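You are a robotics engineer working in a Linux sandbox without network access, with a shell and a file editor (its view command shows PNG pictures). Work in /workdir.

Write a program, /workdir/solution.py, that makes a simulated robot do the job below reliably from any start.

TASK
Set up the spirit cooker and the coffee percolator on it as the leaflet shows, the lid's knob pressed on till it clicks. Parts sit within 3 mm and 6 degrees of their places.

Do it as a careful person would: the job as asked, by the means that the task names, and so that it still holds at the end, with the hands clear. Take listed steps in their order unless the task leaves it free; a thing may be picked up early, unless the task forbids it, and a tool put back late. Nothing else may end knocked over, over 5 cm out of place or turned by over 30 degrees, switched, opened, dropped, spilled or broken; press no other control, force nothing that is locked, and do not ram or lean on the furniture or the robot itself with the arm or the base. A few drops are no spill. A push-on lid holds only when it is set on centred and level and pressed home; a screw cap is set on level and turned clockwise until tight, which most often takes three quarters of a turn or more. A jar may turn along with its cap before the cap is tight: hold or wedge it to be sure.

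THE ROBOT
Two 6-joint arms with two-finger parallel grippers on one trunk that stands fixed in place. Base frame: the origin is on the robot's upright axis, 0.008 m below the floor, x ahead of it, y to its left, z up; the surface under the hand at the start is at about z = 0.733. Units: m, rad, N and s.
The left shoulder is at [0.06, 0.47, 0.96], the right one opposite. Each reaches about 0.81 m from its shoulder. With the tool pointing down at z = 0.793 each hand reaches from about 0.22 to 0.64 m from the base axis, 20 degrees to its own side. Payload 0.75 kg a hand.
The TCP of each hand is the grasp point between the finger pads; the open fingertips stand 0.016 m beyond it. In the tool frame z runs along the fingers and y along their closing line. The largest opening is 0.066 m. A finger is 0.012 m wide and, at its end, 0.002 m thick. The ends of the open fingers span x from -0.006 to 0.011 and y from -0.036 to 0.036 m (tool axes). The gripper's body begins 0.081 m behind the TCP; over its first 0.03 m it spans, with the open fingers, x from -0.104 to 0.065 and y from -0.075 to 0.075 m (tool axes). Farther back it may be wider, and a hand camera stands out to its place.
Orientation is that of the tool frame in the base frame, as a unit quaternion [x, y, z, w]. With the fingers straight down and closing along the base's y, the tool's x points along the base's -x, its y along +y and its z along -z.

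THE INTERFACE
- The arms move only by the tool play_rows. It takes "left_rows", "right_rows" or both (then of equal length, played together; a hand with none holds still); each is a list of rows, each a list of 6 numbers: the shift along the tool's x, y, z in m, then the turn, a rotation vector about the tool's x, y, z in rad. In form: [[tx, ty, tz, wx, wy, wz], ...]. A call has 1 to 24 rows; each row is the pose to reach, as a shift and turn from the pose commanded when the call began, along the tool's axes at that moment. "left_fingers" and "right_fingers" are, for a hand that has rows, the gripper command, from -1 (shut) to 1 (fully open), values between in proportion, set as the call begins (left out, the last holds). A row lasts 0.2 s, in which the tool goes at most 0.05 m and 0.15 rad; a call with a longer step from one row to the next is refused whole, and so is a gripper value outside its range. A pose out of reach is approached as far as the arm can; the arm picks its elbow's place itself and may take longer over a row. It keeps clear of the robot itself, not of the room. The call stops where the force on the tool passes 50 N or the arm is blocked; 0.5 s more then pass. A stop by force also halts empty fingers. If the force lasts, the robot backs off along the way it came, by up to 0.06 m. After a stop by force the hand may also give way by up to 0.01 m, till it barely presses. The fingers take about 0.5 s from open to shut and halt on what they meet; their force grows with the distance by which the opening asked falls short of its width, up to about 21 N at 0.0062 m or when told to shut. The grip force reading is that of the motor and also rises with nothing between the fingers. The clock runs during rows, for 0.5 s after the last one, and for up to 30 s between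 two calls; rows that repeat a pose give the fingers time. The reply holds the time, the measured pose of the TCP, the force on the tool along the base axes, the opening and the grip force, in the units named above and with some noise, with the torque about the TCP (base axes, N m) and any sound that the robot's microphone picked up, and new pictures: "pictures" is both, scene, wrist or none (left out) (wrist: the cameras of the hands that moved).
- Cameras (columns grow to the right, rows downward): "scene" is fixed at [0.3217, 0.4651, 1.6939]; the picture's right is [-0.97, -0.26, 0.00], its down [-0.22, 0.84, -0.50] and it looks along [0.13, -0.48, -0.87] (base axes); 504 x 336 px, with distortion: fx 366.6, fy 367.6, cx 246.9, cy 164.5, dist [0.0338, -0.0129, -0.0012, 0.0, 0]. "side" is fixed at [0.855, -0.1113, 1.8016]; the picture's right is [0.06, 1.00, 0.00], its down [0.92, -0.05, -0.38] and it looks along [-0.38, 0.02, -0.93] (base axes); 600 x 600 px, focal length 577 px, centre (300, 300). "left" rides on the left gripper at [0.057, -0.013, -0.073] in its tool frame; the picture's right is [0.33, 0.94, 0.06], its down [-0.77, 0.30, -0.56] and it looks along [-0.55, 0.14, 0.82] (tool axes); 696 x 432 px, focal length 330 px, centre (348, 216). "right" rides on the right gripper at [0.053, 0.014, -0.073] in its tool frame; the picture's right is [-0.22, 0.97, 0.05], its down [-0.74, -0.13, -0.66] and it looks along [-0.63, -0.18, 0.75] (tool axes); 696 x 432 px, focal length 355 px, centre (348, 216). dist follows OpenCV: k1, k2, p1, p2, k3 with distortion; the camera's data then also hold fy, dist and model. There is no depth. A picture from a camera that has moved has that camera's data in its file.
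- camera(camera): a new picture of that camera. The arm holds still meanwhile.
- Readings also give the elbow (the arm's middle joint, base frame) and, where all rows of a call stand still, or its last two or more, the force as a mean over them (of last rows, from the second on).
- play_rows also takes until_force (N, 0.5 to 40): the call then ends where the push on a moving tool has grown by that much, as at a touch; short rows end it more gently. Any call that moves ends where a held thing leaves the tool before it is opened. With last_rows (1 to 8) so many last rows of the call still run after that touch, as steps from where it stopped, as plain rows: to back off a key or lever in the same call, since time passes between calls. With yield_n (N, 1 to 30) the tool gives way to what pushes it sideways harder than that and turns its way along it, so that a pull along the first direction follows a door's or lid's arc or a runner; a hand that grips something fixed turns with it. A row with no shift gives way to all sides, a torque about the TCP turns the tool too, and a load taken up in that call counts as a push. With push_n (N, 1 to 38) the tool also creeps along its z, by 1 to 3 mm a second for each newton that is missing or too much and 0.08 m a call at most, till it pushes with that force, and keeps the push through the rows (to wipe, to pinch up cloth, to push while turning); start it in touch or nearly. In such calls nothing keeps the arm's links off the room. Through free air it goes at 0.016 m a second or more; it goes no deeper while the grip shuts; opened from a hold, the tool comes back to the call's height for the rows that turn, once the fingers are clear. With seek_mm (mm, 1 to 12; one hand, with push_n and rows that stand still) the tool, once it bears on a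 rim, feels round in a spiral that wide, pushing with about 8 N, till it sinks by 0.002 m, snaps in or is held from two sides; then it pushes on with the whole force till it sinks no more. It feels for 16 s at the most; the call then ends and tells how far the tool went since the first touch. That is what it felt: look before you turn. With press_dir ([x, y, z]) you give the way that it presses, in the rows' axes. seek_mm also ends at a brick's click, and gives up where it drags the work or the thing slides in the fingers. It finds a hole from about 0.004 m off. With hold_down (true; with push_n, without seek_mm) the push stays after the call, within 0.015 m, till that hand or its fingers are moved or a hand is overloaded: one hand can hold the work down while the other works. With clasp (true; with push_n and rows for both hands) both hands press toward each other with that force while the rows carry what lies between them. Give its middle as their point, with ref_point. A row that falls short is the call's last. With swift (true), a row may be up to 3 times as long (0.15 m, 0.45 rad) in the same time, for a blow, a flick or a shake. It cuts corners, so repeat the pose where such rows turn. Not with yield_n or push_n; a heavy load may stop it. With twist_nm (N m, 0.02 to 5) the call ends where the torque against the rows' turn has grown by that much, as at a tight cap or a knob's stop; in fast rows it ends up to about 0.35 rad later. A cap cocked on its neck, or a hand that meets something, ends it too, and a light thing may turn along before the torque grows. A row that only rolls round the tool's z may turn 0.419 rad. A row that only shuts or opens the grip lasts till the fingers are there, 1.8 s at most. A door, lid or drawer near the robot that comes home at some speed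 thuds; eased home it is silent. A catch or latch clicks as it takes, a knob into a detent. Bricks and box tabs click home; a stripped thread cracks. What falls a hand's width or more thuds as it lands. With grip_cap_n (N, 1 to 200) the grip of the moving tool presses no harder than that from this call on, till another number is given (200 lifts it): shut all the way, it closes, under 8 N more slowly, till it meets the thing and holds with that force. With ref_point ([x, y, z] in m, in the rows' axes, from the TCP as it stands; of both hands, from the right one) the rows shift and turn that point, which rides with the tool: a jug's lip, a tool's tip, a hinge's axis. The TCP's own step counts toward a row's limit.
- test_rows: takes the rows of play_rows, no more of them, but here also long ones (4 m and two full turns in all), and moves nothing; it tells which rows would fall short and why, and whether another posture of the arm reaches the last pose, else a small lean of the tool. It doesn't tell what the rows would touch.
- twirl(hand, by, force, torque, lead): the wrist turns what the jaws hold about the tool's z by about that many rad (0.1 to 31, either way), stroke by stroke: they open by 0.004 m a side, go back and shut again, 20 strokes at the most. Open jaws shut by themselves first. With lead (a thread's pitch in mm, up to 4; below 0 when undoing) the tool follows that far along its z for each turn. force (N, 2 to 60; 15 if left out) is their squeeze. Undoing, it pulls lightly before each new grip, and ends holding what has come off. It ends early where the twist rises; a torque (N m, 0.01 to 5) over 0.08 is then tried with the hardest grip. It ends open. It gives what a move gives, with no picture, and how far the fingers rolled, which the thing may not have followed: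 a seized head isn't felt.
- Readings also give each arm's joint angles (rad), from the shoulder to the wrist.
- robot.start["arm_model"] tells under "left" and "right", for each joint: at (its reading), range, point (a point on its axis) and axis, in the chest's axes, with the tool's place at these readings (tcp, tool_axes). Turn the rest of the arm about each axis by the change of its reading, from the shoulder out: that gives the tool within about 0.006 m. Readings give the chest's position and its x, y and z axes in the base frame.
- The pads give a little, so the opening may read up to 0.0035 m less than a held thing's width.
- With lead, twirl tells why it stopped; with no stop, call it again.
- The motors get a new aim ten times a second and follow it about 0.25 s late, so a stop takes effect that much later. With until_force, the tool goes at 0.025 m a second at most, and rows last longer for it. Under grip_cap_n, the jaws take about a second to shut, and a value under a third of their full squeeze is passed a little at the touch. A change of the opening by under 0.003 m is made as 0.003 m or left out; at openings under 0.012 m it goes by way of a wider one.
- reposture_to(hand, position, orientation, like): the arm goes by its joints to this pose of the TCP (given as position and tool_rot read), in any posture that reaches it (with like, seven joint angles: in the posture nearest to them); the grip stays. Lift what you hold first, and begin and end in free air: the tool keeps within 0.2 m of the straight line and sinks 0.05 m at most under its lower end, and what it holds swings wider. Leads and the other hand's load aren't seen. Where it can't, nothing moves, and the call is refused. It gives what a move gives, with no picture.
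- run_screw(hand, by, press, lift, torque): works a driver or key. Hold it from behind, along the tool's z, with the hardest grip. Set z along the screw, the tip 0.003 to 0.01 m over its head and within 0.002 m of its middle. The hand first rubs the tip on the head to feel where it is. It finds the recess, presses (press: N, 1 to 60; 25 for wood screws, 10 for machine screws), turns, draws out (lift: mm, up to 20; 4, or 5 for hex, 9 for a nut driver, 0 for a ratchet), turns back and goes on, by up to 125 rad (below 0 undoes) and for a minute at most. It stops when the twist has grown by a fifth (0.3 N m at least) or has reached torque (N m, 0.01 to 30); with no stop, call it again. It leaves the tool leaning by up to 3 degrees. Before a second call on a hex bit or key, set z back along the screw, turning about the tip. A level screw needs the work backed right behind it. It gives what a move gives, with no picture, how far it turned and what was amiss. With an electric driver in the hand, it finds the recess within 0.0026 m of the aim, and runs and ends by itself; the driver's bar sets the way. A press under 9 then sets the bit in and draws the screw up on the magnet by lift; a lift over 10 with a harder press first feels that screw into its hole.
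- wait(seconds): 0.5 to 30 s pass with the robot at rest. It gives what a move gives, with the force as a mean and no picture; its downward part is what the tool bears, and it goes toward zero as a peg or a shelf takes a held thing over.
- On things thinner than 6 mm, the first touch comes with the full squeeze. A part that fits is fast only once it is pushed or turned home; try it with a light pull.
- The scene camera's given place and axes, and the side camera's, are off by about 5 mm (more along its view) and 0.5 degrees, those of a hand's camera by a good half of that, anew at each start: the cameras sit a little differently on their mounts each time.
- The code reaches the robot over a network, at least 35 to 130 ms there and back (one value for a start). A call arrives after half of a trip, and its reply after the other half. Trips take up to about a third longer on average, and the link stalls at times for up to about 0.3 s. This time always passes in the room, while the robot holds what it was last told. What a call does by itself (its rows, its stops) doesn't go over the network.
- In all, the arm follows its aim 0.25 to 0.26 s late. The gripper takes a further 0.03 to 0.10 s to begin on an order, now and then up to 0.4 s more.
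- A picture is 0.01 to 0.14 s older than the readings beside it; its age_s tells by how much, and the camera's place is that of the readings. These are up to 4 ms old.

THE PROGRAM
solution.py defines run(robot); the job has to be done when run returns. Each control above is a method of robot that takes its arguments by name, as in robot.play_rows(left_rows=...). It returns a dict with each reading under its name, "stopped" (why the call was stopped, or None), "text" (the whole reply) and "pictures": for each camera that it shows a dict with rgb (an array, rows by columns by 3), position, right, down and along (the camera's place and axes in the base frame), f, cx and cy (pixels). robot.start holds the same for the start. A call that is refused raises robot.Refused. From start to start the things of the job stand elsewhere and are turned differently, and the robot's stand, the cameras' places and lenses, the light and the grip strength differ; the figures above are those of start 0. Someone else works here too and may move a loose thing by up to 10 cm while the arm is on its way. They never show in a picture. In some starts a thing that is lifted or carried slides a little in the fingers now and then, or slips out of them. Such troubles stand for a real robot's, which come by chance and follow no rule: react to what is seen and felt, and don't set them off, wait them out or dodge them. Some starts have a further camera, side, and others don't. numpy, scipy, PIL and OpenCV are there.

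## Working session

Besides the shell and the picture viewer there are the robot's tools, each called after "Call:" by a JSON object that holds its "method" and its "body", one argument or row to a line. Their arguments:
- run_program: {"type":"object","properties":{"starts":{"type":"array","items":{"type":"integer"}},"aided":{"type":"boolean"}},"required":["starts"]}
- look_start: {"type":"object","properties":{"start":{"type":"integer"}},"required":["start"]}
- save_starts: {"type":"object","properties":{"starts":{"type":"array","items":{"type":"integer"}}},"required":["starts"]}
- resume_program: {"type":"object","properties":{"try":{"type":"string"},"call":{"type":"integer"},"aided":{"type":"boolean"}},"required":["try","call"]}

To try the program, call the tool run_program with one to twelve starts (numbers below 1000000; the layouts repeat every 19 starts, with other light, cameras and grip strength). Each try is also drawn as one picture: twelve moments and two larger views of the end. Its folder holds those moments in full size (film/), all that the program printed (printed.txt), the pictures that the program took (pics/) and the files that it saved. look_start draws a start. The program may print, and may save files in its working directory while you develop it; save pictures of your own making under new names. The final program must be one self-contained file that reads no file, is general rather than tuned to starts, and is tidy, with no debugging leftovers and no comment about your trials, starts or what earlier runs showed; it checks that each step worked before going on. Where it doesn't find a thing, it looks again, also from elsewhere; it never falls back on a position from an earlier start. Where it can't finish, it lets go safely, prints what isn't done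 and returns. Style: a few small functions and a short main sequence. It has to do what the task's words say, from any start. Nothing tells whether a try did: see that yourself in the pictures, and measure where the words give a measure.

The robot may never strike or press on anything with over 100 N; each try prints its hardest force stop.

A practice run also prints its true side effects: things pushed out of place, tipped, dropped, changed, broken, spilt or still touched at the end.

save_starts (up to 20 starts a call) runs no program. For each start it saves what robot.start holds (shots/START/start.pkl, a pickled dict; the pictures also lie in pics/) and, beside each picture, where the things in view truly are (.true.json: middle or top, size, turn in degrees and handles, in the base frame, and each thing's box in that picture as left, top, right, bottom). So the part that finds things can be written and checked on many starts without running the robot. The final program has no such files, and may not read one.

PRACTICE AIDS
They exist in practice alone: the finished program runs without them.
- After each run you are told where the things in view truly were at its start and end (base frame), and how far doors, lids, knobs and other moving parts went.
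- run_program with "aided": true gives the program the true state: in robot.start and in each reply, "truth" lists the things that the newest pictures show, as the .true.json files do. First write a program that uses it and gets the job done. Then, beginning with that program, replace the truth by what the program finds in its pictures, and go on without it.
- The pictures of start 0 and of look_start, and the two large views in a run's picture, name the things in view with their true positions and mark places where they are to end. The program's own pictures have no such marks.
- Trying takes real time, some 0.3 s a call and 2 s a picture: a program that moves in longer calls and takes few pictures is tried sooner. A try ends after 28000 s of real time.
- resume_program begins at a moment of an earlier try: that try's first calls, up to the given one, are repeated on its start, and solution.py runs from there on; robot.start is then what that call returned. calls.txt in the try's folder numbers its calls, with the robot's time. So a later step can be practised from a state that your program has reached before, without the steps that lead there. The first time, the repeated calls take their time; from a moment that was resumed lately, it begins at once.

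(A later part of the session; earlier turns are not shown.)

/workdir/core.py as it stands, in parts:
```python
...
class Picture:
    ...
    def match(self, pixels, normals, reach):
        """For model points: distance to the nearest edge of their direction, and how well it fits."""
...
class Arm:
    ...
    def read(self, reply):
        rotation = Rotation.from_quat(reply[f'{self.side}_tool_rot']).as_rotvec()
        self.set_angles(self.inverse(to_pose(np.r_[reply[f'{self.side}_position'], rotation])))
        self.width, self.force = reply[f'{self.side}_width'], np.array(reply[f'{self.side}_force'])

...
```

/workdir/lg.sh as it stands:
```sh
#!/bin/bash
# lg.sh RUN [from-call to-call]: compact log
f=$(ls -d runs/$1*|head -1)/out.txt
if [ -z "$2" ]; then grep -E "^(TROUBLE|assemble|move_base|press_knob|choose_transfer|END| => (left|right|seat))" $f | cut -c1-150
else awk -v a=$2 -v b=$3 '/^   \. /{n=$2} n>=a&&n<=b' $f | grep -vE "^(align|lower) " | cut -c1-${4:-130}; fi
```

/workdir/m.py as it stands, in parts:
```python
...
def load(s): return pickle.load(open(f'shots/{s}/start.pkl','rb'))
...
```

Call:
{"method": "run_program", "body": {
  "starts": [0,2,3,5,8,10,11,14,17],
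  "aided": true
}}

```text
start 0: the program ran to its end; ended at 209 s after 108 calls; force stops 0; side effects: none; picture: runs/018_start0/film.png
truly, at the start (base frame, m): spirit cooker base middle [0.6, -0.064, 0.759], turned -32.0 degrees; brass spirit burner middle [0.416, 0.038, 0.755], turned -22.0 degrees; pot rest middle [0.423, 0.244, 0.766], turned 9.0 degrees; pot rest middle [0.414, 0.199, 0.766], turned -1.0 degrees; pot rest middle [0.417, 0.148, 0.766], turned -7.0 degrees; orange wind shield middle [0.621, 0.243, 0.766], turned -41.0 degrees; blue percolator pot middle [0.458, -0.283, 0.782], turned 153.0 degrees; percolator stem middle [0.728, -0.421, 0.778], turned 7.0 degrees; percolator basket middle [0.388, -0.44, 0.753], turned 11.0 degrees; percolator lid middle [0.517, -0.441, 0.751], turned -142.0 degrees; amber lid knob middle [0.418, -0.087, 0.745], turned -93.0 degrees
truly, at the end (base frame, m): spirit cooker base middle [0.689, -0.075, 0.759], turned -31.0 degrees; brass spirit burner middle [0.501, 0.161, 0.755], turned 37.0 degrees; pot rest middle [0.423, 0.244, 0.766], turned 9.0 degrees; pot rest middle [0.414, 0.199, 0.766], turned -1.0 degrees; pot rest middle [0.417, 0.148, 0.766], turned -7.0 degrees; orange wind shield middle [0.621, 0.243, 0.766], turned -41.0 degrees; blue percolator pot middle [0.458, -0.283, 0.782], turned 153.0 degrees; percolator stem middle [0.728, -0.421, 0.778], turned 7.0 degrees; percolator basket middle [0.388, -0.44, 0.753], turned 11.0 degrees; percolator lid middle [0.517, -0.441, 0.751], turned -142.0 degrees; amber lid knob middle [0.397, -0.159, 0.745], turned -54.0 degrees
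the burner cannot be set down as it is held
the burner cannot be set down as it is held
the base is not where it was
no hand can carry the base to its place
no hand can carry the base to its place
no hand can carry the base to its place

start 2: the program ran to its end; ended at 716 s after 584 calls; force stops 0; side effects: none; picture: runs/018_start2/film.png
truly, at the start (base frame, m): spirit cooker base middle [0.534, -0.02, 0.744], turned -159.0 degrees; brass spirit burner middle [0.435, 0.434, 0.74], turned -101.0 degrees; pot rest middle [0.32, 0.31, 0.751], turned 12.0 degrees; pot rest middle [0.331, 0.283, 0.751], turned 6.0 degrees; pot rest middle [0.322, 0.262, 0.751], turned 6.0 degrees; orange wind shield middle [0.51, 0.247, 0.751], turned -61.0 degrees; blue percolator pot middle [0.64, -0.208, 0.766], turned -105.0 degrees; percolator stem middle [0.485, -0.244, 0.762], turned -134.0 degrees; percolator basket middle [0.353, -0.041, 0.738], turned -127.0 degrees; percolator lid middle [0.683, -0.381, 0.737], turned 48.0 degrees; amber lid knob middle [0.364, 0.14, 0.73], turned 101.0 degrees
truly, at the end (base frame, m): spirit cooker base middle [0.36, -0.001, 0.744], turned -160.0 degrees; brass spirit burner middle [0.36, -0.002, 0.753], turned 138.0 degrees; pot rest middle [0.374, -0.041, 0.781], turned -71.0 degrees; pot rest middle [0.318, 0.007, 0.781], turned 170.0 degrees; pot rest middle [0.387, 0.032, 0.781], turned 49.0 degrees; orange wind shield middle [0.359, -0.001, 0.779], turned -24.0 degrees; blue percolator pot middle [0.365, -0.004, 0.839], turned -40.0 degrees; percolator stem middle [0.361, -0.002, 0.839], turned -120.0 degrees; percolator basket middle [0.361, -0.002, 0.862], turned -110.0 degrees; percolator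 lid middle [0.361, 0.0, 0.896], turned 2.0 degrees; amber lid knob middle [0.361, 0.0, 0.918], turned -127.0 degrees

start 3: the program ran to its end; ended at 730 s after 571 calls; force stops 0; side effects: none; picture: runs/018_start3/film.png
truly, at the start (base frame, m): spirit cooker base middle [0.548, -0.121, 0.753], turned -4.0 degrees; brass spirit burner middle [0.397, -0.463, 0.749], turned 136.0 degrees; pot rest middle [0.287, 0.185, 0.76], turned -8.0 degrees; pot rest middle [0.287, 0.146, 0.76], turned -2.0 degrees; pot rest middle [0.288, 0.078, 0.76], turned 3.0 degrees; orange wind shield middle [0.564, -0.46, 0.76], turned -56.0 degrees; blue percolator pot middle [0.578, 0.114, 0.775], turned 35.0 degrees; percolator stem middle [0.326, -0.25, 0.771], turned 61.0 degrees; percolator basket middle [0.361, -0.071, 0.747], turned 37.0 degrees; percolator lid middle [0.476, -0.305, 0.746], turned -22.0 degrees; amber lid knob middle [0.276, 0.033, 0.739], turned 38.0 degrees
truly, at the end (base frame, m): spirit cooker base middle [0.42, 0.017, 0.753], turned -15.0 degrees; brass spirit burner middle [0.421, 0.018, 0.762], turned -30.0 degrees; pot rest middle [0.38, 0.006, 0.79], turned -165.0 degrees; pot rest middle [0.432, 0.058, 0.79], turned 75.0 degrees; pot rest middle [0.451, -0.013, 0.79], turned -45.0 degrees; orange wind shield middle [0.42, 0.017, 0.788], turned -67.0 degrees; blue percolator pot middle [0.428, 0.015, 0.849], turned -14.0 degrees; percolator stem middle [0.424, 0.017, 0.848], turned -76.0 degrees; percolator basket middle [0.424, 0.018, 0.871], turned 67.0 degrees; percolator lid middle [0.422, 0.017, 0.906], turned -125.0 degrees; amber lid knob middle [0.422, 0.017, 0.928], turned 60.0 degrees
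the right arm was stopped: stopped in row 3 (right hand): the held thing left the tool; the commanded pose is now the measured one
the fingers do not get down to the knob

start 5: the program ran to its end; ended at 714 s after 585 calls; force stops 0; side effects: none; picture: runs/018_start5/film.png
truly, at the start (base frame, m): spirit cooker base middle [0.508, -0.029, 0.755], turned 110.0 degrees; brass spirit burner middle [0.273, 0.093, 0.751], turned 62.0 degrees; pot rest middle [0.296, 0.238, 0.762], turned -8.0 degrees; pot rest middle [0.286, 0.204, 0.762], turned 0.0 degrees; pot rest middle [0.293, 0.182, 0.762], turned 0.0 degrees; orange wind shield middle [0.472, 0.197, 0.762], turned 28.0 degrees; blue percolator pot middle [0.514, -0.221, 0.777], turned -172.0 degrees; percolator stem middle [0.365, -0.115, 0.773], turned 91.0 degrees; percolator basket middle [0.355, -0.45, 0.749], turned -91.0 degrees; percolator lid middle [0.479, -0.418, 0.748], turned 8.0 degrees; amber lid knob middle [0.351, -0.197, 0.741], turned -15.0 degrees
truly, at the end (base frame, m): spirit cooker base middle [0.398, 0.036, 0.755], turned 103.0 degrees; brass spirit burner middle [0.399, 0.035, 0.764], turned 78.0 degrees; pot rest middle [0.41, 0.076, 0.792], turned 72.0 degrees; pot rest middle [0.357, 0.027, 0.792], turned -167.0 degrees; pot rest middle [0.427, 0.005, 0.792], turned -47.0 degrees; orange wind shield middle [0.398, 0.036, 0.79], turned -39.0 degrees; blue percolator pot middle [0.394, 0.033, 0.85], turned -138.0 degrees; percolator stem middle [0.397, 0.036, 0.85], turned 51.0 degrees; percolator basket middle [0.397, 0.036, 0.873], turned 34.0 degrees; percolator lid middle [0.399, 0.035, 0.907], turned -83.0 degrees; amber lid knob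 middle [0.399, 0.035, 0.929], turned -158.0 degrees

start 8: the program ran to its end; ended at 745 s after 563 calls; force stops 0; side effects: none; picture: runs/018_start8/film.png
truly, at the start (base frame, m): spirit cooker base middle [0.541, -0.061, 0.759], turned 81.0 degrees; brass spirit burner middle [0.362, -0.065, 0.755], turned 41.0 degrees; pot rest middle [0.386, 0.214, 0.766], turned -5.0 degrees; pot rest middle [0.394, 0.171, 0.766], turned 14.0 degrees; pot rest middle [0.395, 0.122, 0.766], turned 8.0 degrees; orange wind shield middle [0.608, -0.309, 0.766], turned -46.0 degrees; blue percolator pot middle [0.392, -0.331, 0.781], turned -70.0 degrees; percolator stem middle [0.589, 0.143, 0.777], turned 32.0 degrees; percolator basket middle [0.401, -0.523, 0.753], turned -136.0 degrees; percolator lid middle [0.628, -0.493, 0.752], turned 52.0 degrees; amber lid knob middle [0.387, -0.164, 0.745], turned 69.0 degrees
truly, at the end (base frame, m): spirit cooker base middle [0.387, -0.024, 0.759], turned 88.0 degrees; brass spirit burner middle [0.388, -0.024, 0.768], turned 63.0 degrees; pot rest middle [0.41, 0.012, 0.796], turned 58.0 degrees; pot rest middle [0.345, -0.023, 0.796], turned 178.0 degrees; pot rest middle [0.408, -0.062, 0.796], turned -62.0 degrees; orange wind shield middle [0.387, -0.025, 0.794], turned -46.0 degrees; blue percolator pot middle [0.394, -0.029, 0.854], turned -30.0 degrees; percolator stem middle [0.391, -0.027, 0.854], turned 5.0 degrees; percolator basket middle [0.391, -0.027, 0.876], turned -113.0 degrees; percolator lid middle [0.389, -0.026, 0.911], turned 121.0 degrees; amber lid knob middle [0.389, -0.026, 0.933], turned 40.0 degrees

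start 10: the program ran to its end; ended at 1274 s after 770 calls; force stops 0; side effects: none; picture: runs/018_start10/film.png
truly, at the start (base frame, m): spirit cooker base middle [0.565, -0.012, 0.745], turned -120.0 degrees; brass spirit burner middle [0.562, -0.41, 0.741], turned 70.0 degrees; pot rest middle [0.36, 0.326, 0.753], turned -12.0 degrees; pot rest middle [0.368, 0.243, 0.753], turned 4.0 degrees; pot rest middle [0.352, 0.199, 0.753], turned -13.0 degrees; orange wind shield middle [0.521, -0.27, 0.753], turned -123.0 degrees; blue percolator pot middle [0.645, 0.318, 0.769], turned 31.0 degrees; percolator stem middle [0.359, -0.225, 0.764], turned 81.0 degrees; percolator basket middle [0.372, -0.028, 0.739], turned 157.0 degrees; percolator lid middle [0.401, -0.411, 0.738], turned 162.0 degrees; amber lid knob middle [0.347, -0.107, 0.731], turned -65.0 degrees
truly, at the end (base frame, m): spirit cooker base middle [0.363, 0.027, 0.745], turned -115.0 degrees; brass spirit burner middle [0.363, 0.028, 0.755], turned 29.0 degrees; pot rest middle [0.325, 0.003, 0.784], turned -145.0 degrees; pot rest middle [0.361, 0.074, 0.786], turned 96.0 degrees; pot rest middle [0.403, 0.007, 0.784], turned -25.0 degrees; orange wind shield middle [0.363, 0.026, 0.782], turned -130.0 degrees; blue percolator pot middle [0.368, 0.02, 0.837], turned -3.0 degrees; percolator stem middle [0.467, -0.199, 0.764], turned -101.0 degrees; percolator basket middle [0.486, 0.201, 0.739], turned -175.0 degrees; percolator lid middle [0.401, -0.411, 0.738], turned 162.0 degrees; amber lid knob middle [0.347, -0.107, 0.731], turned -65.0 degrees
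the burner does not sit right
the stem does not come up
the pot is not where it was
cannot make out: base, knob
cannot make out: base, knob
the pot is not where it was

start 11: the program ran to its end; ended at 680 s after 540 calls; force stops 0; side effects: none; picture: runs/018_start11/film.png
truly, at the start (base frame, m): spirit cooker base middle [0.411, -0.102, 0.76], turned -84.0 degrees; brass spirit burner middle [0.376, 0.077, 0.756], turned -42.0 degrees; pot rest middle [0.322, 0.286, 0.767], turned 19.0 degrees; pot rest middle [0.332, 0.239, 0.767], turned -12.0 degrees; pot rest middle [0.345, 0.162, 0.767], turned 13.0 degrees; orange wind shield middle [0.544, 0.16, 0.767], turned -176.0 degrees; blue percolator pot middle [0.582, -0.229, 0.783], turned 82.0 degrees; percolator stem middle [0.39, -0.419, 0.779], turned -175.0 degrees; percolator basket middle [0.503, -0.369, 0.754], turned -96.0 degrees; percolator lid middle [0.622, -0.379, 0.752], turned -10.0 degrees; amber lid knob middle [0.411, 0.222, 0.746], turned -17.0 degrees
truly, at the end (base frame, m): spirit cooker base middle [0.375, -0.043, 0.76], turned -30.0 degrees; brass spirit burner middle [0.375, -0.044, 0.769], turned -14.0 degrees; pot rest middle [0.397, -0.005, 0.799], turned 60.0 degrees; pot rest middle [0.331, -0.043, 0.799], turned -179.0 degrees; pot rest middle [0.397, -0.081, 0.799], turned -60.0 degrees; orange wind shield middle [0.375, -0.042, 0.797], turned -157.0 degrees; blue percolator pot middle [0.375, -0.037, 0.86], turned 90.0 degrees; percolator stem middle [0.375, -0.044, 0.859], turned -118.0 degrees; percolator basket middle [0.375, -0.044, 0.884], turned -46.0 degrees; percolator lid middle [0.375, -0.042, 0.92], turned 44.0 degrees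; amber lid knob middle [0.375, -0.042, 0.943], turned 111.0 degrees

start 14: the program ran to its end; ended at 746 s after 606 calls; force stops 0; side effects: none; picture: runs/018_start14/film.png
truly, at the start (base frame, m): spirit cooker base middle [0.546, -0.023, 0.75], turned 142.0 degrees; brass spirit burner middle [0.392, 0.148, 0.746], turned -174.0 degrees; pot rest middle [0.409, 0.354, 0.758], turned 6.0 degrees; pot rest middle [0.415, 0.305, 0.758], turned 2.0 degrees; pot rest middle [0.41, 0.264, 0.758], turned 7.0 degrees; orange wind shield middle [0.572, -0.229, 0.758], turned -115.0 degrees; blue percolator pot middle [0.366, -0.039, 0.773], turned -129.0 degrees; percolator stem middle [0.568, 0.224, 0.769], turned -36.0 degrees; percolator basket middle [0.581, -0.382, 0.744], turned -11.0 degrees; percolator lid middle [0.389, -0.185, 0.742], turned -104.0 degrees; amber lid knob middle [0.345, 0.088, 0.736], turned 7.0 degrees
truly, at the end (base frame, m): spirit cooker base middle [0.377, -0.04, 0.75], turned 89.0 degrees; brass spirit burner middle [0.377, -0.041, 0.76], turned 164.0 degrees; pot rest middle [0.399, -0.002, 0.789], turned 59.0 degrees; pot rest middle [0.332, -0.039, 0.789], turned 179.0 degrees; pot rest middle [0.398, -0.079, 0.789], turned -61.0 degrees; orange wind shield middle [0.376, -0.041, 0.787], turned -24.0 degrees; blue percolator pot middle [0.37, -0.045, 0.85], turned -152.0 degrees; percolator stem middle [0.376, -0.043, 0.85], turned -39.0 degrees; percolator basket middle [0.375, -0.043, 0.874], turned 117.0 degrees; percolator lid middle [0.376, -0.042, 0.91], turned -58.0 degrees; amber lid knob middle [0.376, -0.042, 0.933], turned 50.0 degrees

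start 17: the program ran to its end; ended at 806 s after 644 calls; force stops 0; side effects: none; picture: runs/018_start17/film.png
truly, at the start (base frame, m): spirit cooker base middle [0.368, -0.137, 0.754], turned -87.0 degrees; brass spirit burner middle [0.419, 0.116, 0.751], turned -74.0 degrees; pot rest middle [0.318, 0.161, 0.762], turned 14.0 degrees; pot rest middle [0.325, 0.14, 0.762], turned 12.0 degrees; pot rest middle [0.337, 0.098, 0.762], turned -1.0 degrees; orange wind shield middle [0.597, -0.29, 0.762], turned -74.0 degrees; blue percolator pot middle [0.541, -0.032, 0.777], turned 178.0 degrees; percolator stem middle [0.422, -0.256, 0.772], turned 109.0 degrees; percolator basket middle [0.523, -0.47, 0.749], turned 37.0 degrees; percolator lid middle [0.325, -0.479, 0.747], turned 167.0 degrees; amber lid knob middle [0.602, -0.165, 0.741], turned 157.0 degrees
truly, at the end (base frame, m): spirit cooker base middle [0.339, -0.058, 0.754], turned -31.0 degrees; brass spirit burner middle [0.339, -0.058, 0.764], turned -130.0 degrees; pot rest middle [0.36, -0.022, 0.791], turned 59.0 degrees; pot rest middle [0.297, -0.056, 0.791], turned 179.0 degrees; pot rest middle [0.359, -0.094, 0.791], turned -61.0 degrees; orange wind shield middle [0.338, -0.057, 0.79], turned -93.0 degrees; blue percolator pot middle [0.339, -0.053, 0.849], turned 89.0 degrees; percolator stem middle [0.34, -0.06, 0.849], turned 138.0 degrees; percolator basket middle [0.34, -0.06, 0.871], turned 67.0 degrees; percolator lid middle [0.339, -0.059, 0.905], turned -152.0 degrees; amber lid knob middle [0.339, -0.059, 0.927], turned -89.0 degrees
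the pot rest does not sit right
```

```bash
cd /workdir; ls runs/018_start0; ./lg.sh 018_start0; ./lg.sh 018_start10 | tail -42
```

```text
L
calls.txt
film
film.png
out.txt
pics
printed.txt
raw.pkl
solution.py
move_base base call 21
choose_transfer burner call 21
 => left lean 0.10 0.2s
TROUBLE in place the burner cannot be set down as it is held
TROUBLE in set_aside the burner cannot be set down as it is held
TROUBLE in move_base the burner cannot be set down as it is held
TROUBLE in place the burner cannot be set down as it is held
TROUBLE in set_aside the burner cannot be set down as it is held
move_base base call 63
choose_transfer knob call 63
 => right lean 0.00 0.1s
choose_transfer base call 91
 => right lean 0.40 0.4s
TROUBLE in pick the base is not where it was
TROUBLE in move_base the base is not where it was
move_base base call 104
choose_transfer base call 104
TROUBLE in choose_transfer no hand can carry the base to its place
TROUBLE in move_base no hand can carry the base to its place
move_base base call 105
choose_transfer base call 105
TROUBLE in choose_transfer no hand can carry the base to its place
TROUBLE in move_base no hand can carry the base to its place
move_base base call 106
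choose_transfer base call 106
TROUBLE in choose_transfer no hand can carry the base to its place
TROUBLE in move_base no hand can carry the base to its place
END real 282s cpu 66s
choose_transfer burner call 72
 => right lean 0.20 0.0s
 => seat error [0.2, -0.3, 0.5, -3.1, -0.6, -8.0]
assemble pot rest call 123
choose_transfer pot rest call 123
 => left lean 0.00 0.0s
 => seat error [0.0, -0.5, -0.0, 28.4, -0.2, 4.9]
assemble pot rest call 165
choose_transfer pot rest call 165
 => left lean 0.00 0.0s
 => seat error [0.0, 0.1, -0.0, -7.1, -3.9, -3.8]
assemble pot rest call 210
choose_transfer pot rest call 210
 => left lean 0.20 0.0s
 => seat error [-0.0, -0.0, 0.0, 11.0, 6.3, -0.6]
assemble wind shield call 254
choose_transfer wind shield call 254
 => right lean 0.00 0.1s
 => seat error [-0.4, -0.5, -0.3, 0.8, -1.7, 4.7]
assemble pot call 308
choose_transfer pot call 308
 => left lean 0.40 0.1s
 => seat error [-0.4, -0.6, 0.3, 1.1, 1.3, -3.6]
assemble stem call 354
choose_transfer stem call 354
 => right lean 0.30 0.0s
 => seat error [-1.0, -0.6, 0.2, 1.9, 1.5, 0.4]
choose_transfer stem call 439
 => right lean 0.20 0.1s
TROUBLE in lift the stem does not come up
TROUBLE in set_aside the stem does not come up
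choose_transfer pot call 477
 => right lean 0.60 0.1s
TROUBLE in pick the pot is not where it was
TROUBLE in set_aside the pot is not where it was
TROUBLE in survey cannot make out: base, knob
TROUBLE in survey cannot make out: base, knob
choose_transfer pot call 763
 => right lean 0.60 0.1s
TROUBLE in pick the pot is not where it was
TROUBLE in set_aside the pot is not where it was
END real 1245s cpu 140s
```

```bash
cd /workdir && ./lg.sh 018_start10 | head -14; ./lg.sh 018_start10 395 442 140 | grep -vE "^   \. " | cut -c1-140
```

```text
move_base base call 21
choose_transfer basket call 21
 => left lean 0.10 0.1s
choose_transfer base call 46
 => right lean 0.50 0.7s
assemble burner call 72
choose_transfer burner call 72
 => right lean 0.20 0.0s
 => seat error [0.2, -0.3, 0.5, -3.1, -0.6, -8.0]
assemble pot rest call 123
choose_transfer pot rest call 123
 => left lean 0.00 0.0s
 => seat error [0.0, -0.5, -0.0, 28.4, -0.2, 4.9]
assemble pot rest call 165
 => align [-0.0, -0.2, 0.7] rot [-1.0, -4.0, -3.0]
 => lower [-1.1, -0.0, -0.7] rot [-5.0, -8.0, -0.0]
 => align [-0.3, 0.0, -2.5] rot [-3.0, -3.0, -3.0]
 => lower [2.1, 1.9, 0.7] rot [3.0, 8.0, -2.0]
let_go right pot call 422
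  look 65 right call 425 0.2s scale 1.0170 table 0.7194 missing []
      shield5 ok 0.91/204 step[0.7, 1.0, -0.0] 0.1deg d[3.0, 1.0, 1.0] tilt 0/0
      pot6 ok 0.89/1021 step[-0.3, -0.2, 0.4] 0.1deg d[3.0, 1.0, 1.0] tilt 0/0
      stem7 ok 0.82/555 step[1.0, 1.6, 0.0] 0.6deg d[3.0, 0.0, -0.0] tilt 0/0
  look 66 left call 426 0.3s scale 1.0171 table 0.7194 missing []
      base0 ok 0.68/190 step[0.1, 0.6, 0.1] 0.1deg d[2.0, 1.0, 0.0] tilt 0/0
      shield5 ok 0.67/678 step[0.2, -0.3, -0.3] 0.3deg d[3.0, 1.0, 1.0] tilt 0/0
      lid9 ok 0.79/191 step[0.2, 0.1, -0.2] 0.0deg d[-1.0, -1.0, -0.0] tilt 0/0
      pot6 ok 0.82/948 step[-0.0, 0.3, -0.1] 0.2deg d[3.0, 1.0, 1.0] tilt 0/0
      stem7 -- 0.59/86 d[3.0, 0.0, -0.0] tilt 0/0
      burner1 ok 0.71/108 step[1.1, 0.7, -0.0] 0.1deg d[2.0, 5.0, -0.0] tilt 0/0
      rest3 ok 0.74/73 step[-0.1, 0.0, 0.0] 0.0deg d[3.0, 1.0, 0.0] tilt 0/0
      rest4 -- 0.67/33 d[2.0, 0.0, 0.0] tilt 0/0
 => seat error [-1.0, -0.6, 0.2, 1.9, 1.5, 0.4]
survey  call 426
inspect burner call 426
view left call 430
  look 67 left call 433 0.3s scale 1.0171 table 0.7195 missing []
      base0 ok 0.70/671 MOVED step[-1.4, 1.2, 0.6] 1.0deg d[2.0, 0.0, 0.0] tilt 0/0
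      shield5 ok 0.79/1031 step[0.4, 0.6, -0.6] 0.6deg d[3.0, 0.0, 1.0] tilt 0/0
      pot6 ok 0.75/1345 step[-0.4, 0.0, -0.2] 0.5deg d[2.0, -0.0, 1.0] tilt 0/0
      stem7 -- 0.83/84 d[2.0, -1.0, -1.0] tilt 0/0
      basket8 ok 0.61/95 step[-0.6, -0.1, -0.8] 0.2deg d[4.0, 1.0, 0.0] tilt 0/0
      burner1 ok 0.47/141 step[-1.1, -0.1, -0.1] 0.3deg d[1.0, 5.0, -0.0] tilt 0/0
      rest2 ok 0.63/90 step[-0.1, -0.2, 0.0] 0.2deg d[2.0, -0.0, 0.0] tilt 0/0
      rest3 -- 0.79/46 d[2.0, 0.0, 1.0] tilt 0/0
view right call 436
  look 68 right call 438 0.4s scale 1.0172 table 0.7195 missing []
      base0 ok 0.65/442 step[0.1, -0.8, -0.1] 0.3deg d[2.0, 1.0, 0.0] tilt 0/0
      shield5 ok 0.76/963 step[0.1, 0.6, -0.5] 0.6deg d[3.0, 1.0, 1.0] tilt 0/0
      pot6 ok 0.80/1425 step[-0.4, -0.2, -0.1] 0.2deg d[2.0, 0.0, 1.0] tilt 0/0
      stem7 -- 0.73/63 d[3.0, -0.0, -1.0] tilt 0/0
      burner1 -- 0.61/78 d[1.0, 6.0, -0.0] tilt 0/0
      rest2 ok 0.74/85 step[-0.0, -0.0, 0.0] 0.0deg d[2.0, 0.0, 0.0] tilt 0/0
      rest4 ok 0.66/101 step[0.0, -0.0, -0.0] 0.0deg d[2.0, 0.0, 1.0] tilt 1/0
survey  call 439
set_aside stem call 439
choose_transfer stem call 439
 => right lean 0.20 0.1s
pick right stem call 439
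  look 69 right call 442 0.2s scale 1.0171 table 0.7194 missing []
      shield5 ok 0.79/165 step[0.1, -0.7, -0.8] 0.2deg d[3.0, 1.0, 1.0] tilt 0/0
      pot6 ok 0.85/923 step[-0.7, -0.2, 0.6] 0.2deg d[2.0, 0.0, 1.0] tilt 0/0
      stem7 ok 0.84/401 step[-0.1, -0.1, 0.6] 0.5deg d[2.0, -0.0, -1.0] tilt 0/0
      basket8 ok 0.82/509 step[0.1, -0.4, -0.1] 0.2deg d[4.0, 1.0, 0.0] tilt 0/0
```

```bash
cd /workdir && grep -E "look |burner1" runs/018_start10/out.txt | grep -B1 burner1 | grep -v "^--" | sed -E 's/ scale.*//' | paste - - | awk '$2>=50 && $2<=66' | tr -s ' ' | cut -c1-150; ./lg.sh 018_start10 456 486 140 | grep -vE "basket|lid9|knob" | cut -c1-130
```

```text
 look 50 right call 289 0.2s	 burner1 ok 0.83/1559 step[0.0, 0.0, 0.1] 0.1deg d[2.0, 0.0, -0.0] tilt 0/0
 look 51 right call 307 0.2s	 burner1 ok 0.84/1459 step[0.1, 0.0, 0.1] 0.0deg d[2.0, 0.0, -0.0] tilt 0/0
 look 52 left call 308 0.2s	 burner1 ok 0.91/210 step[-0.0, 0.0, 0.0] 0.1deg d[2.0, 0.0, -0.0] tilt 0/0
 look 56 right call 333 0.3s	 burner1 ok 0.78/367 step[0.0, 0.0, 0.0] 0.0deg d[3.0, 0.0, -0.0] tilt 0/0
 look 59 right call 354 0.2s	 burner1 -- 0.38/51 d[2.0, 0.0, -0.0] tilt 0/0
 look 63 left call 391 0.3s	 burner1 ok 0.75/99 MOVED step[-3.8, 3.3, -0.1] 0.1deg d[1.0, 5.0, -0.0] tilt 0/0
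 look 66 left call 426 0.3s	 burner1 ok 0.71/108 step[1.1, 0.7, -0.0] 0.1deg d[2.0, 5.0, -0.0] tilt 0/0
   . 456 562.0 r 8 [323.2, -49.8, 918.2] [1.8, 2.8, -3.3] w 8.3 S1.4
   . 457 564.9 r 12 [316.7, -63.8, 917.2] [-0.8, -1.8, -4.3] w 8.3 S1.6
   . 458 567.9 r 12 [319.6, -68.7, 912.8] [7.4, 12.2, -1.6] w 8.3 S0.0
   . 459 571.1 r 13 [323.8, -74.8, 906.8] [2.6, 5.7, -2.7] w 8.3 S0.9
   . 460 574.3 r 13 [334.3, -76.4, 912.9] [0.4, -0.2, -4.6] w 8.3 S2.0
   . 461 577.5 r 13 [346.9, -85.2, 916.6] [4.4, 8.2, -2.8] w 8.3 S0.9
   . 462 580.5 r 12 [361.7, -92.2, 925.4] [8.4, 14.1, -0.9] w 8.3 S-0.0
   . 463 583.2 r 11 [377.4, -103.6, 926.4] [3.4, 7.1, -1.8] w 8.3 S0.6
TROUBLE in lift the stem does not come up
TROUBLE in set_aside the stem does not come up
   . 464 585.3 r 6 [391.5, -110.0, 917.8] [4.0, 9.5, 15.1] w 8.3 S-9.2
survey  call 464
set_aside stem call 464
place right stem call 464
   . 465 587.1 r 6 [418.7, -125.1, 961.4] [-0.7, -0.7, -2.9] w 8.3 S1.2
   . 466 590.9 r 16 [425.2, -219.7, 1073.5] [7.9, 4.9, 3.2] w 8.3 S-0.2
   . 467 592.9 r 7 [433.3, -212.4, 862.4] [0.4, 0.4, 2.8] w 8.3 S-1.2
  look 71 right call 468 0.1s scale 1.0170 table 0.7195 missing []
      shield5 -- 0.27/258 d[16.0, -2.0, 1.0] tilt 0/0
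      stem7 -- 0.11/589 miss1 d[-7.0, -5.0, -28.0] tilt 2/39
   . 469 594.2 r 2 [428.1, -216.9, 816.5] [1.0, 1.0, 3.0] w 8.3 S-1.4
 => align [-0.2, 0.8, 1.9] rot [-2.0, -15.0, 7.0]
   . 470 595.0 r 1 [427.9, -218.4, 812.5] [-1.8, -0.5, 0.8] w 8.3 S-0.1
   . 471 595.8 r 1 [426.1, -219.4, 806.9] [-5.0, -3.3, 0.8] w 8.3 S0.4
 => lower [-3.8, -2.8, -2.6] rot [-3.0, 6.0, -3.0]
let_go right call 471
   . 472 597.3 r 4 [426.3, -219.7, 806.9] [-2.0, -1.3, 1.0] w 28.4 S0.0
   . 473 599.1 r 6 [423.1, -221.2, 843.0] [-0.1, -0.9, -4.0] w 28.4 S1.6
  look 72 right call 474 0.6s scale 1.0170 table 0.7194 missing []
      base0 ok 0.47/153 MOVED step[4.7, 4.1, 1.5] 0.3deg d[13.0, 1.0, 0.0] tilt 0/0
      stem7 ok 0.91/604 step[-0.0, 0.0, 0.0] 0.2deg d[1.0, -3.0, 0.0] tilt 0/0
survey  call 474
view right call 474
   . 475 601.2 r 3 [423.4, -221.4, 862.6] [-1.3, -0.4, -5.1] w 66.0 S2.2
   . 476 605.0 r 16 [547.8, -260.0, 937.0] [-11.6, -4.9, -2.2] w 66.0 S1.3
  look 73 right call 477 0.3s scale 1.0168 table 0.7195 missing []
      base0 ok 0.71/197 step[-1.0, 7.4, 2.2] 0.6deg d[9.0, 0.0, 0.0] tilt 0/0
      shield5 ok 0.71/467 step[-0.0, 0.6, 0.1] 0.1deg d[8.0, 1.0, 1.0] tilt 0/0
      pot6 -- 0.31/632 miss1 d[9.0, 8.0, 9.0] tilt 0/71
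      stem7 ok 0.88/403 MOVED step[4.3, 0.3, -0.0] 0.1deg d[4.0, -2.0, 0.0] tilt 0/0
      rest2 -- 0.15/45 d[14.0, -5.0, 1.0] tilt 1/5
      rest4 -- 0.36/26 d[11.0, 6.0, 1.0] tilt 1/5
set_aside pot call 477
choose_transfer pot call 477
 => right lean 0.60 0.1s
pick right pot call 477
   . 478 606.8 r 3 [547.9, -259.8, 958.8] [-9.8, -3.3, -3.1] w 66.0 S1.5
   . 479 609.4 r 10 [329.8, -13.1, 945.4] [4.1, 10.2, -0.7] w 66.0 S0.4
   . 480 610.6 r 3 [326.8, -13.0, 954.6] [2.9, 10.1, -1.1] w 66.0 S0.6
  look 74 right call 481 0.5s scale 1.0168 table 0.7194 missing ['base']
      base0 LOST 0.17/1767 miss1 d[8.0, 1.0, 0.0] tilt 0/0
      stem7 ok 0.95/215 step[-1.8, 0.2, -0.7] 0.4deg d[3.0, -1.0, -0.0] tilt 0/0
TROUBLE in pick the pot is not where it was
TROUBLE in set_aside the pot is not where it was
   . 482 613.1 r 6 [326.0, -14.6, 989.9] [-0.3, -0.1, -4.1] w 66.0 S1.9
survey  call 482
   . 483 618.5 r 24 [354.4, -447.2, 1020.0] [6.8, 0.5, 1.1] w 66.0 S-0.1
   . 484 619.6 r 3 [350.7, -449.3, 1019.9] [7.4, 0.0, 0.4] w 66.0 S0.1
view left call 484
   . 485 625.0 l 24 [413.2, 74.2, 1020.4] [-6.6, 9.0, -4.7] w 66.0 S1.7
   . 486 626.0 l 2 [395.0, 40.2, 1014.5] [-7.0, 10.1, -4.6] w 66.0 S1.7
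  look 75 left call 487 0.2s scale 1.0170 table 0.7194 missing ['base']
      base0 LOST 0.20/1755 miss2 d[7.0, 1.0, 1.0] tilt 0/0
      stem7 ok 0.87/402 step[-0.2, 1.1, -0.5] 0.3deg d[3.0, -1.0, -0.0] tilt 0/0
view left call 487
```

```bash
cd /workdir && python - <<'E'
import pickle,numpy as np
np.set_printoptions(suppress=True,precision=3,linewidth=200)
raw=pickle.load(open('runs/018_start10/raw.pkl','rb'))
for n,k,o in raw:
    if 453<=n<=464:
        print(n,np.array(k['right_rows'])[[0,-1]].ravel(),np.array(o['right_joint angles'])[[0,1,3,4,5,6]],o['right_position'])
E
grep -E "^   \. 45[3-6]" runs/018_start10/out.txt
```

```text
453 [-0.006  0.    -0.021 -0.006 -0.022  0.001 -0.013 -0.002 -0.099  0.019  0.072 -0.009] [ 1.031  0.813  0.548 -0.061  1.644  0.258] [0.3686, 0.0207, 0.9878]
454 [ 0.002 -0.001 -0.001  0.005  0.017 -0.001  0.048 -0.009  0.062  0.084  0.312 -0.021] [ 1.03   0.883  0.51  -0.066  1.852  0.241] [0.351, -0.0102, 0.9587]
455 [ 0.003 -0.004 -0.039 -0.02  -0.082  0.005  0.003 -0.004 -0.039 -0.02  -0.082  0.005] [ 1.031  0.878  0.52  -0.066  1.847  0.243] [0.3501, -0.0096, 0.9592]
456 [ 0.007 -0.001  0.009  0.015  0.054 -0.004  0.044 -0.009  0.022  0.079  0.289 -0.023] [ 1.037  0.988  0.51  -0.073  2.093  0.222] [0.3232, -0.0498, 0.9182]
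457 [ 0.002  0.001  0.017  0.019  0.071 -0.005  0.015 -0.005  0.007  0.043  0.102 -0.026] [ 1.038  1.016  0.494 -0.094  2.189  0.19 ] [0.3167, -0.0638, 0.9172]
458 [-0.006  0.003  0.019  0.014  0.046 -0.007 -0.002 -0.004  0.007  0.033  0.015 -0.032] [ 1.04   1.019  0.51  -0.129  2.19   0.138] [0.3196, -0.0687, 0.9128]
459 [-0.007  0.003  0.015  0.009  0.028 -0.008 -0.003 -0.007  0.004  0.043 -0.001 -0.043] [ 1.044  1.016  0.548 -0.178  2.175  0.077] [0.3238, -0.0748, 0.9068]
460 [-0.002 -0.    -0.003  0.001 -0.011 -0.002 -0.001 -0.011 -0.005  0.061 -0.018 -0.06 ] [ 1.047  1.025  0.511 -0.25   2.183 -0.031] [0.3343, -0.0764, 0.9129]
461 [-0.005  0.002  0.013  0.008  0.031 -0.013  0.    -0.013  0.002  0.077  0.014 -0.08 ] [ 1.047  1.016  0.532 -0.347  2.173 -0.159] [0.3469, -0.0852, 0.9166]
462 [-0.002  0.     0.003  0.005  0.01  -0.009  0.003 -0.019 -0.001  0.097  0.027 -0.104] [ 1.051  1.025  0.511 -0.468  2.182 -0.335] [0.3617, -0.0922, 0.9254]
463 [-0.005  0.002  0.01   0.008  0.029 -0.024  0.004 -0.018  0.005  0.108  0.068 -0.136] [ 1.052  1.045  0.52  -0.613  2.183 -0.55 ] [0.3774, -0.1036, 0.9264]
464 [-0.003 -0.     0.004  0.008  0.011 -0.017 -0.024 -0.001  0.04   0.064  0.159 -0.179] [ 1.054  1.103  0.49  -0.744  2.185 -0.735] [0.3915, -0.11, 0.9178]
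   . 453 557.2 r 16 [368.6, 20.7, 987.8] [-3.5, -4.0, -0.6] w 8.7 S0.0
   . 454 558.9 r 5 [351.0, -10.2, 958.7] [-4.7, -9.3, 21.9] w 10.0 S-12.5
   . 455 559.7 r 1 [350.1, -9.6, 959.2] [7.1, 11.4, 14.3] w 9.9 S-7.7
   . 456 562.0 r 8 [323.2, -49.8, 918.2] [1.8, 2.8, -3.3] w 8.3 S1.4
```

```bash
cd /workdir && cat > an4.py <<'E'
# true offsets of pot/stem/lid from base axis over the looks (aided runs)
import sys,glob,pickle,re,numpy as np
for d in sorted(sum((glob.glob(a) for a in sys.argv[1:]),[])):
    txt=open(d+'/out.txt').read().split('\n');stage='';st={}
    for l in txt:
        m=re.match(r'(assemble|press_knob|set_aside) (.*) call',l)
        if m:stage=m.group(2).split()[-1] if m.group(1)=='assemble' else m.group(1)[:5]
        m=re.match(r'  look (\d+)',l)
        if m:st[int(m.group(1))]=stage
    last={};res={}
    for n in sorted(st):
        T=pickle.load(open(f'{d}/L/{n:03d}.pkl','rb'))['truth']
        for t in T:
            k=t['name'].split()[-1];c=np.array(t['centre'][:2])
            if k=='pot':a=np.radians(t.get('yaw',t.get('turn',0)));c=c-.0059*np.array([np.cos(a),np.sin(a)])
            last[k]=c
        if st[n] in('pot','stem','basket','lid','knob','press'):
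            res[st[n]]=' '.join('%s(%.1f,%.1f)'%(k[0],*((last[k]-last['base'])*1e3)) for k in('pot','stem','lid') if np.linalg.norm(last[k]-last['base'])<.02)
    print(d[5:],' | '.join(f'{k}: {v}' for k,v in res.items()))
E
python - <<'E'
import pickle
print(pickle.load(open('/workdir/runs/018_start3/L/060.pkl','rb'))['truth'][:2])
E
python an4.py 'runs/018*' 'runs/015_start[79]' 'runs/015_start1[2368]'
```

```text
[{'name': 'spirit cooker base', 'centre': [0.42, 0.017, 0.753], 'size': [0.141, 0.141, 0.049], 'yaw': -15.0, 'tilt': 0, 'foot_top_z': [0.728, 0.777]}, {'name': 'brass spirit burner', 'centre': [0.421, 0.018, 0.762], 'size': [0.056, 0.056, 0.041], 'yaw': -30.0, 'tilt': 0, 'foot_top_z': [0.741, 0.783]}]
015_start12 pot: p(0.9,2.1) | stem: p(-0.1,2.1) s(0.0,1.0) | basket: p(-0.1,2.1) s(-1.0,0.0) | lid: p(-0.1,2.1) s(-1.0,0.0) l(0.0,2.0) | knob: p(-0.1,2.1) s(-1.0,0.0) l(0.0,2.0) | press: p(-0.1,2.1) s(-1.0,0.0) l(0.0,2.0)
015_start13 pot: p(-1.1,0.0) | stem: p(-0.1,1.0) s(0.0,0.0) | basket: p(-0.1,1.0) s(0.0,0.0) | lid: p(-0.1,1.0) s(-1.0,0.0) l(-1.0,0.0) | knob: p(-0.1,1.0) s(-1.0,0.0) l(-1.0,0.0) | press: p(-0.1,1.0) s(-1.0,0.0) l(-1.0,0.0)
015_start16 pot: p(1.9,-2.0) | stem: p(2.9,-1.0) s(4.0,-2.0) | basket: p(2.9,-1.0) s(5.0,-2.0) | lid: p(2.9,-1.0) s(4.0,-2.0) l(3.0,-1.0) | knob: p(2.9,-1.0) s(4.0,-2.0) l(3.0,-1.0) | press: p(2.9,-1.0) s(4.0,-2.0) l(3.0,-1.0)
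015_start18 pot: p(1.1,0.8) | stem: p(2.1,0.8) s(1.0,1.0) | basket: p(2.1,0.8) s(1.0,1.0) | lid: p(2.1,0.8) s(1.0,2.0) l(2.0,2.0) | knob: p(2.1,0.8) s(1.0,2.0) l(2.0,2.0) | press: p(2.1,0.8) s(1.0,2.0) l(2.0,2.0)
015_start7 pot: p(0.7,-0.6) | stem: p(0.7,-1.7) s(1.0,0.0) | basket: p(0.7,-1.7) s(1.0,0.0) | lid: p(0.7,-1.7) s(1.0,0.0) l(2.0,-2.0) | knob: p(0.7,-1.7) s(1.0,0.0) l(2.0,-2.0) | press: p(0.7,-1.7) s(1.0,0.0) l(2.0,-2.0)
015_start9 pot: p(0.1,-0.1) | stem: p(1.1,-0.1) s(1.0,-1.0) | basket: p(0.1,-0.1) s(0.0,-1.0) | lid: p(0.1,-0.1) s(0.0,-1.0) l(1.0,-1.0) | knob: p(0.1,-0.1) s(0.0,-1.0) l(1.0,0.0) | press: p(0.1,-0.1) s(0.0,-1.0) l(1.0,0.0)
018_start0 
018_start10 pot: p(-0.8,-0.1) | stem: p(-0.8,-0.1) s(0.0,1.0)
018_start11 pot: p(0.0,-0.9) | stem: p(0.0,-0.9) s(0.0,-1.0) | basket: p(1.0,-0.9) s(0.0,-1.0) | lid: p(0.0,-0.9) s(0.0,-1.0) l(0.0,0.0) | knob: p(0.0,-0.9) s(0.0,-1.0) l(1.0,0.0) | press: p(0.0,0.1) s(0.0,-1.0) l(0.0,1.0)
018_start14 pot: p(-2.8,-1.2) | stem: p(-1.8,-2.2) s(-1.0,-2.0) | basket: p(-1.8,-2.2) s(-2.0,-3.0) | lid: p(-1.8,-2.2) s(-1.0,-3.0) l(-1.0,-2.0) | knob: p(-1.8,-2.2) s(-1.0,-3.0) l(-1.0,-2.0) | press: p(-1.8,-2.2) s(-1.0,-3.0) l(-1.0,-2.0)
018_start17 pot: p(-0.1,-0.9) | stem: p(-0.1,-0.9) s(0.0,0.0) | basket: p(-0.1,-0.9) s(1.0,-2.0) | lid: p(-0.1,-0.9) s(1.0,-2.0) l(-1.0,-1.0) | knob: p(-0.1,-0.9) s(0.0,-2.0) l(-1.0,-1.0) | press: p(-0.1,-0.9) s(1.0,-2.0) l(0.0,-1.0)
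018_start2 pot: p(0.5,-1.2) | stem: p(0.5,-0.2) s(0.0,-1.0) | basket: p(0.5,-0.2) s(1.0,-2.0) | lid: p(0.5,-0.2) s(1.0,-2.0) l(1.0,1.0) | knob: p(0.5,0.8) s(1.0,-1.0) l(1.0,1.0) | press: p(0.5,0.8) s(1.0,-1.0) l(1.0,1.0)
018_start3 pot: p(1.3,0.5) | stem: p(2.3,-0.6) s(3.0,0.0) | basket: p(2.3,-0.6) s(4.0,1.0) | lid: p(2.3,-0.6) s(4.0,1.0) l(2.0,0.0) | knob: p(2.3,-0.6) s(4.0,1.0) l(2.0,0.0) | press: p(2.3,-0.6) s(4.0,0.0) l(2.0,0.0)
018_start5 pot: p(0.3,1.0) | stem: p(1.3,1.0) s(1.0,0.0) | basket: p(1.3,1.0) s(-1.0,1.0) | lid: p(0.3,1.0) s(-1.0,0.0) l(-1.0,0.0) | knob: p(0.3,1.0) s(-1.0,0.0) l(0.0,1.0) | press: p(0.4,0.9) s(-1.0,0.0) l(1.0,-1.0)
018_start8 pot: p(1.9,-0.1) | stem: p(0.9,-2.1) s(3.0,-3.0) | basket: p(1.9,-2.1) s(4.0,-4.0) | lid: p(1.9,-2.1) s(4.0,-3.0) l(3.0,-2.0) | knob: p(1.9,-2.1) s(4.0,-3.0) l(2.0,-2.0) | press: p(1.9,-2.1) s(4.0,-3.0) l(2.0,-2.0)
```

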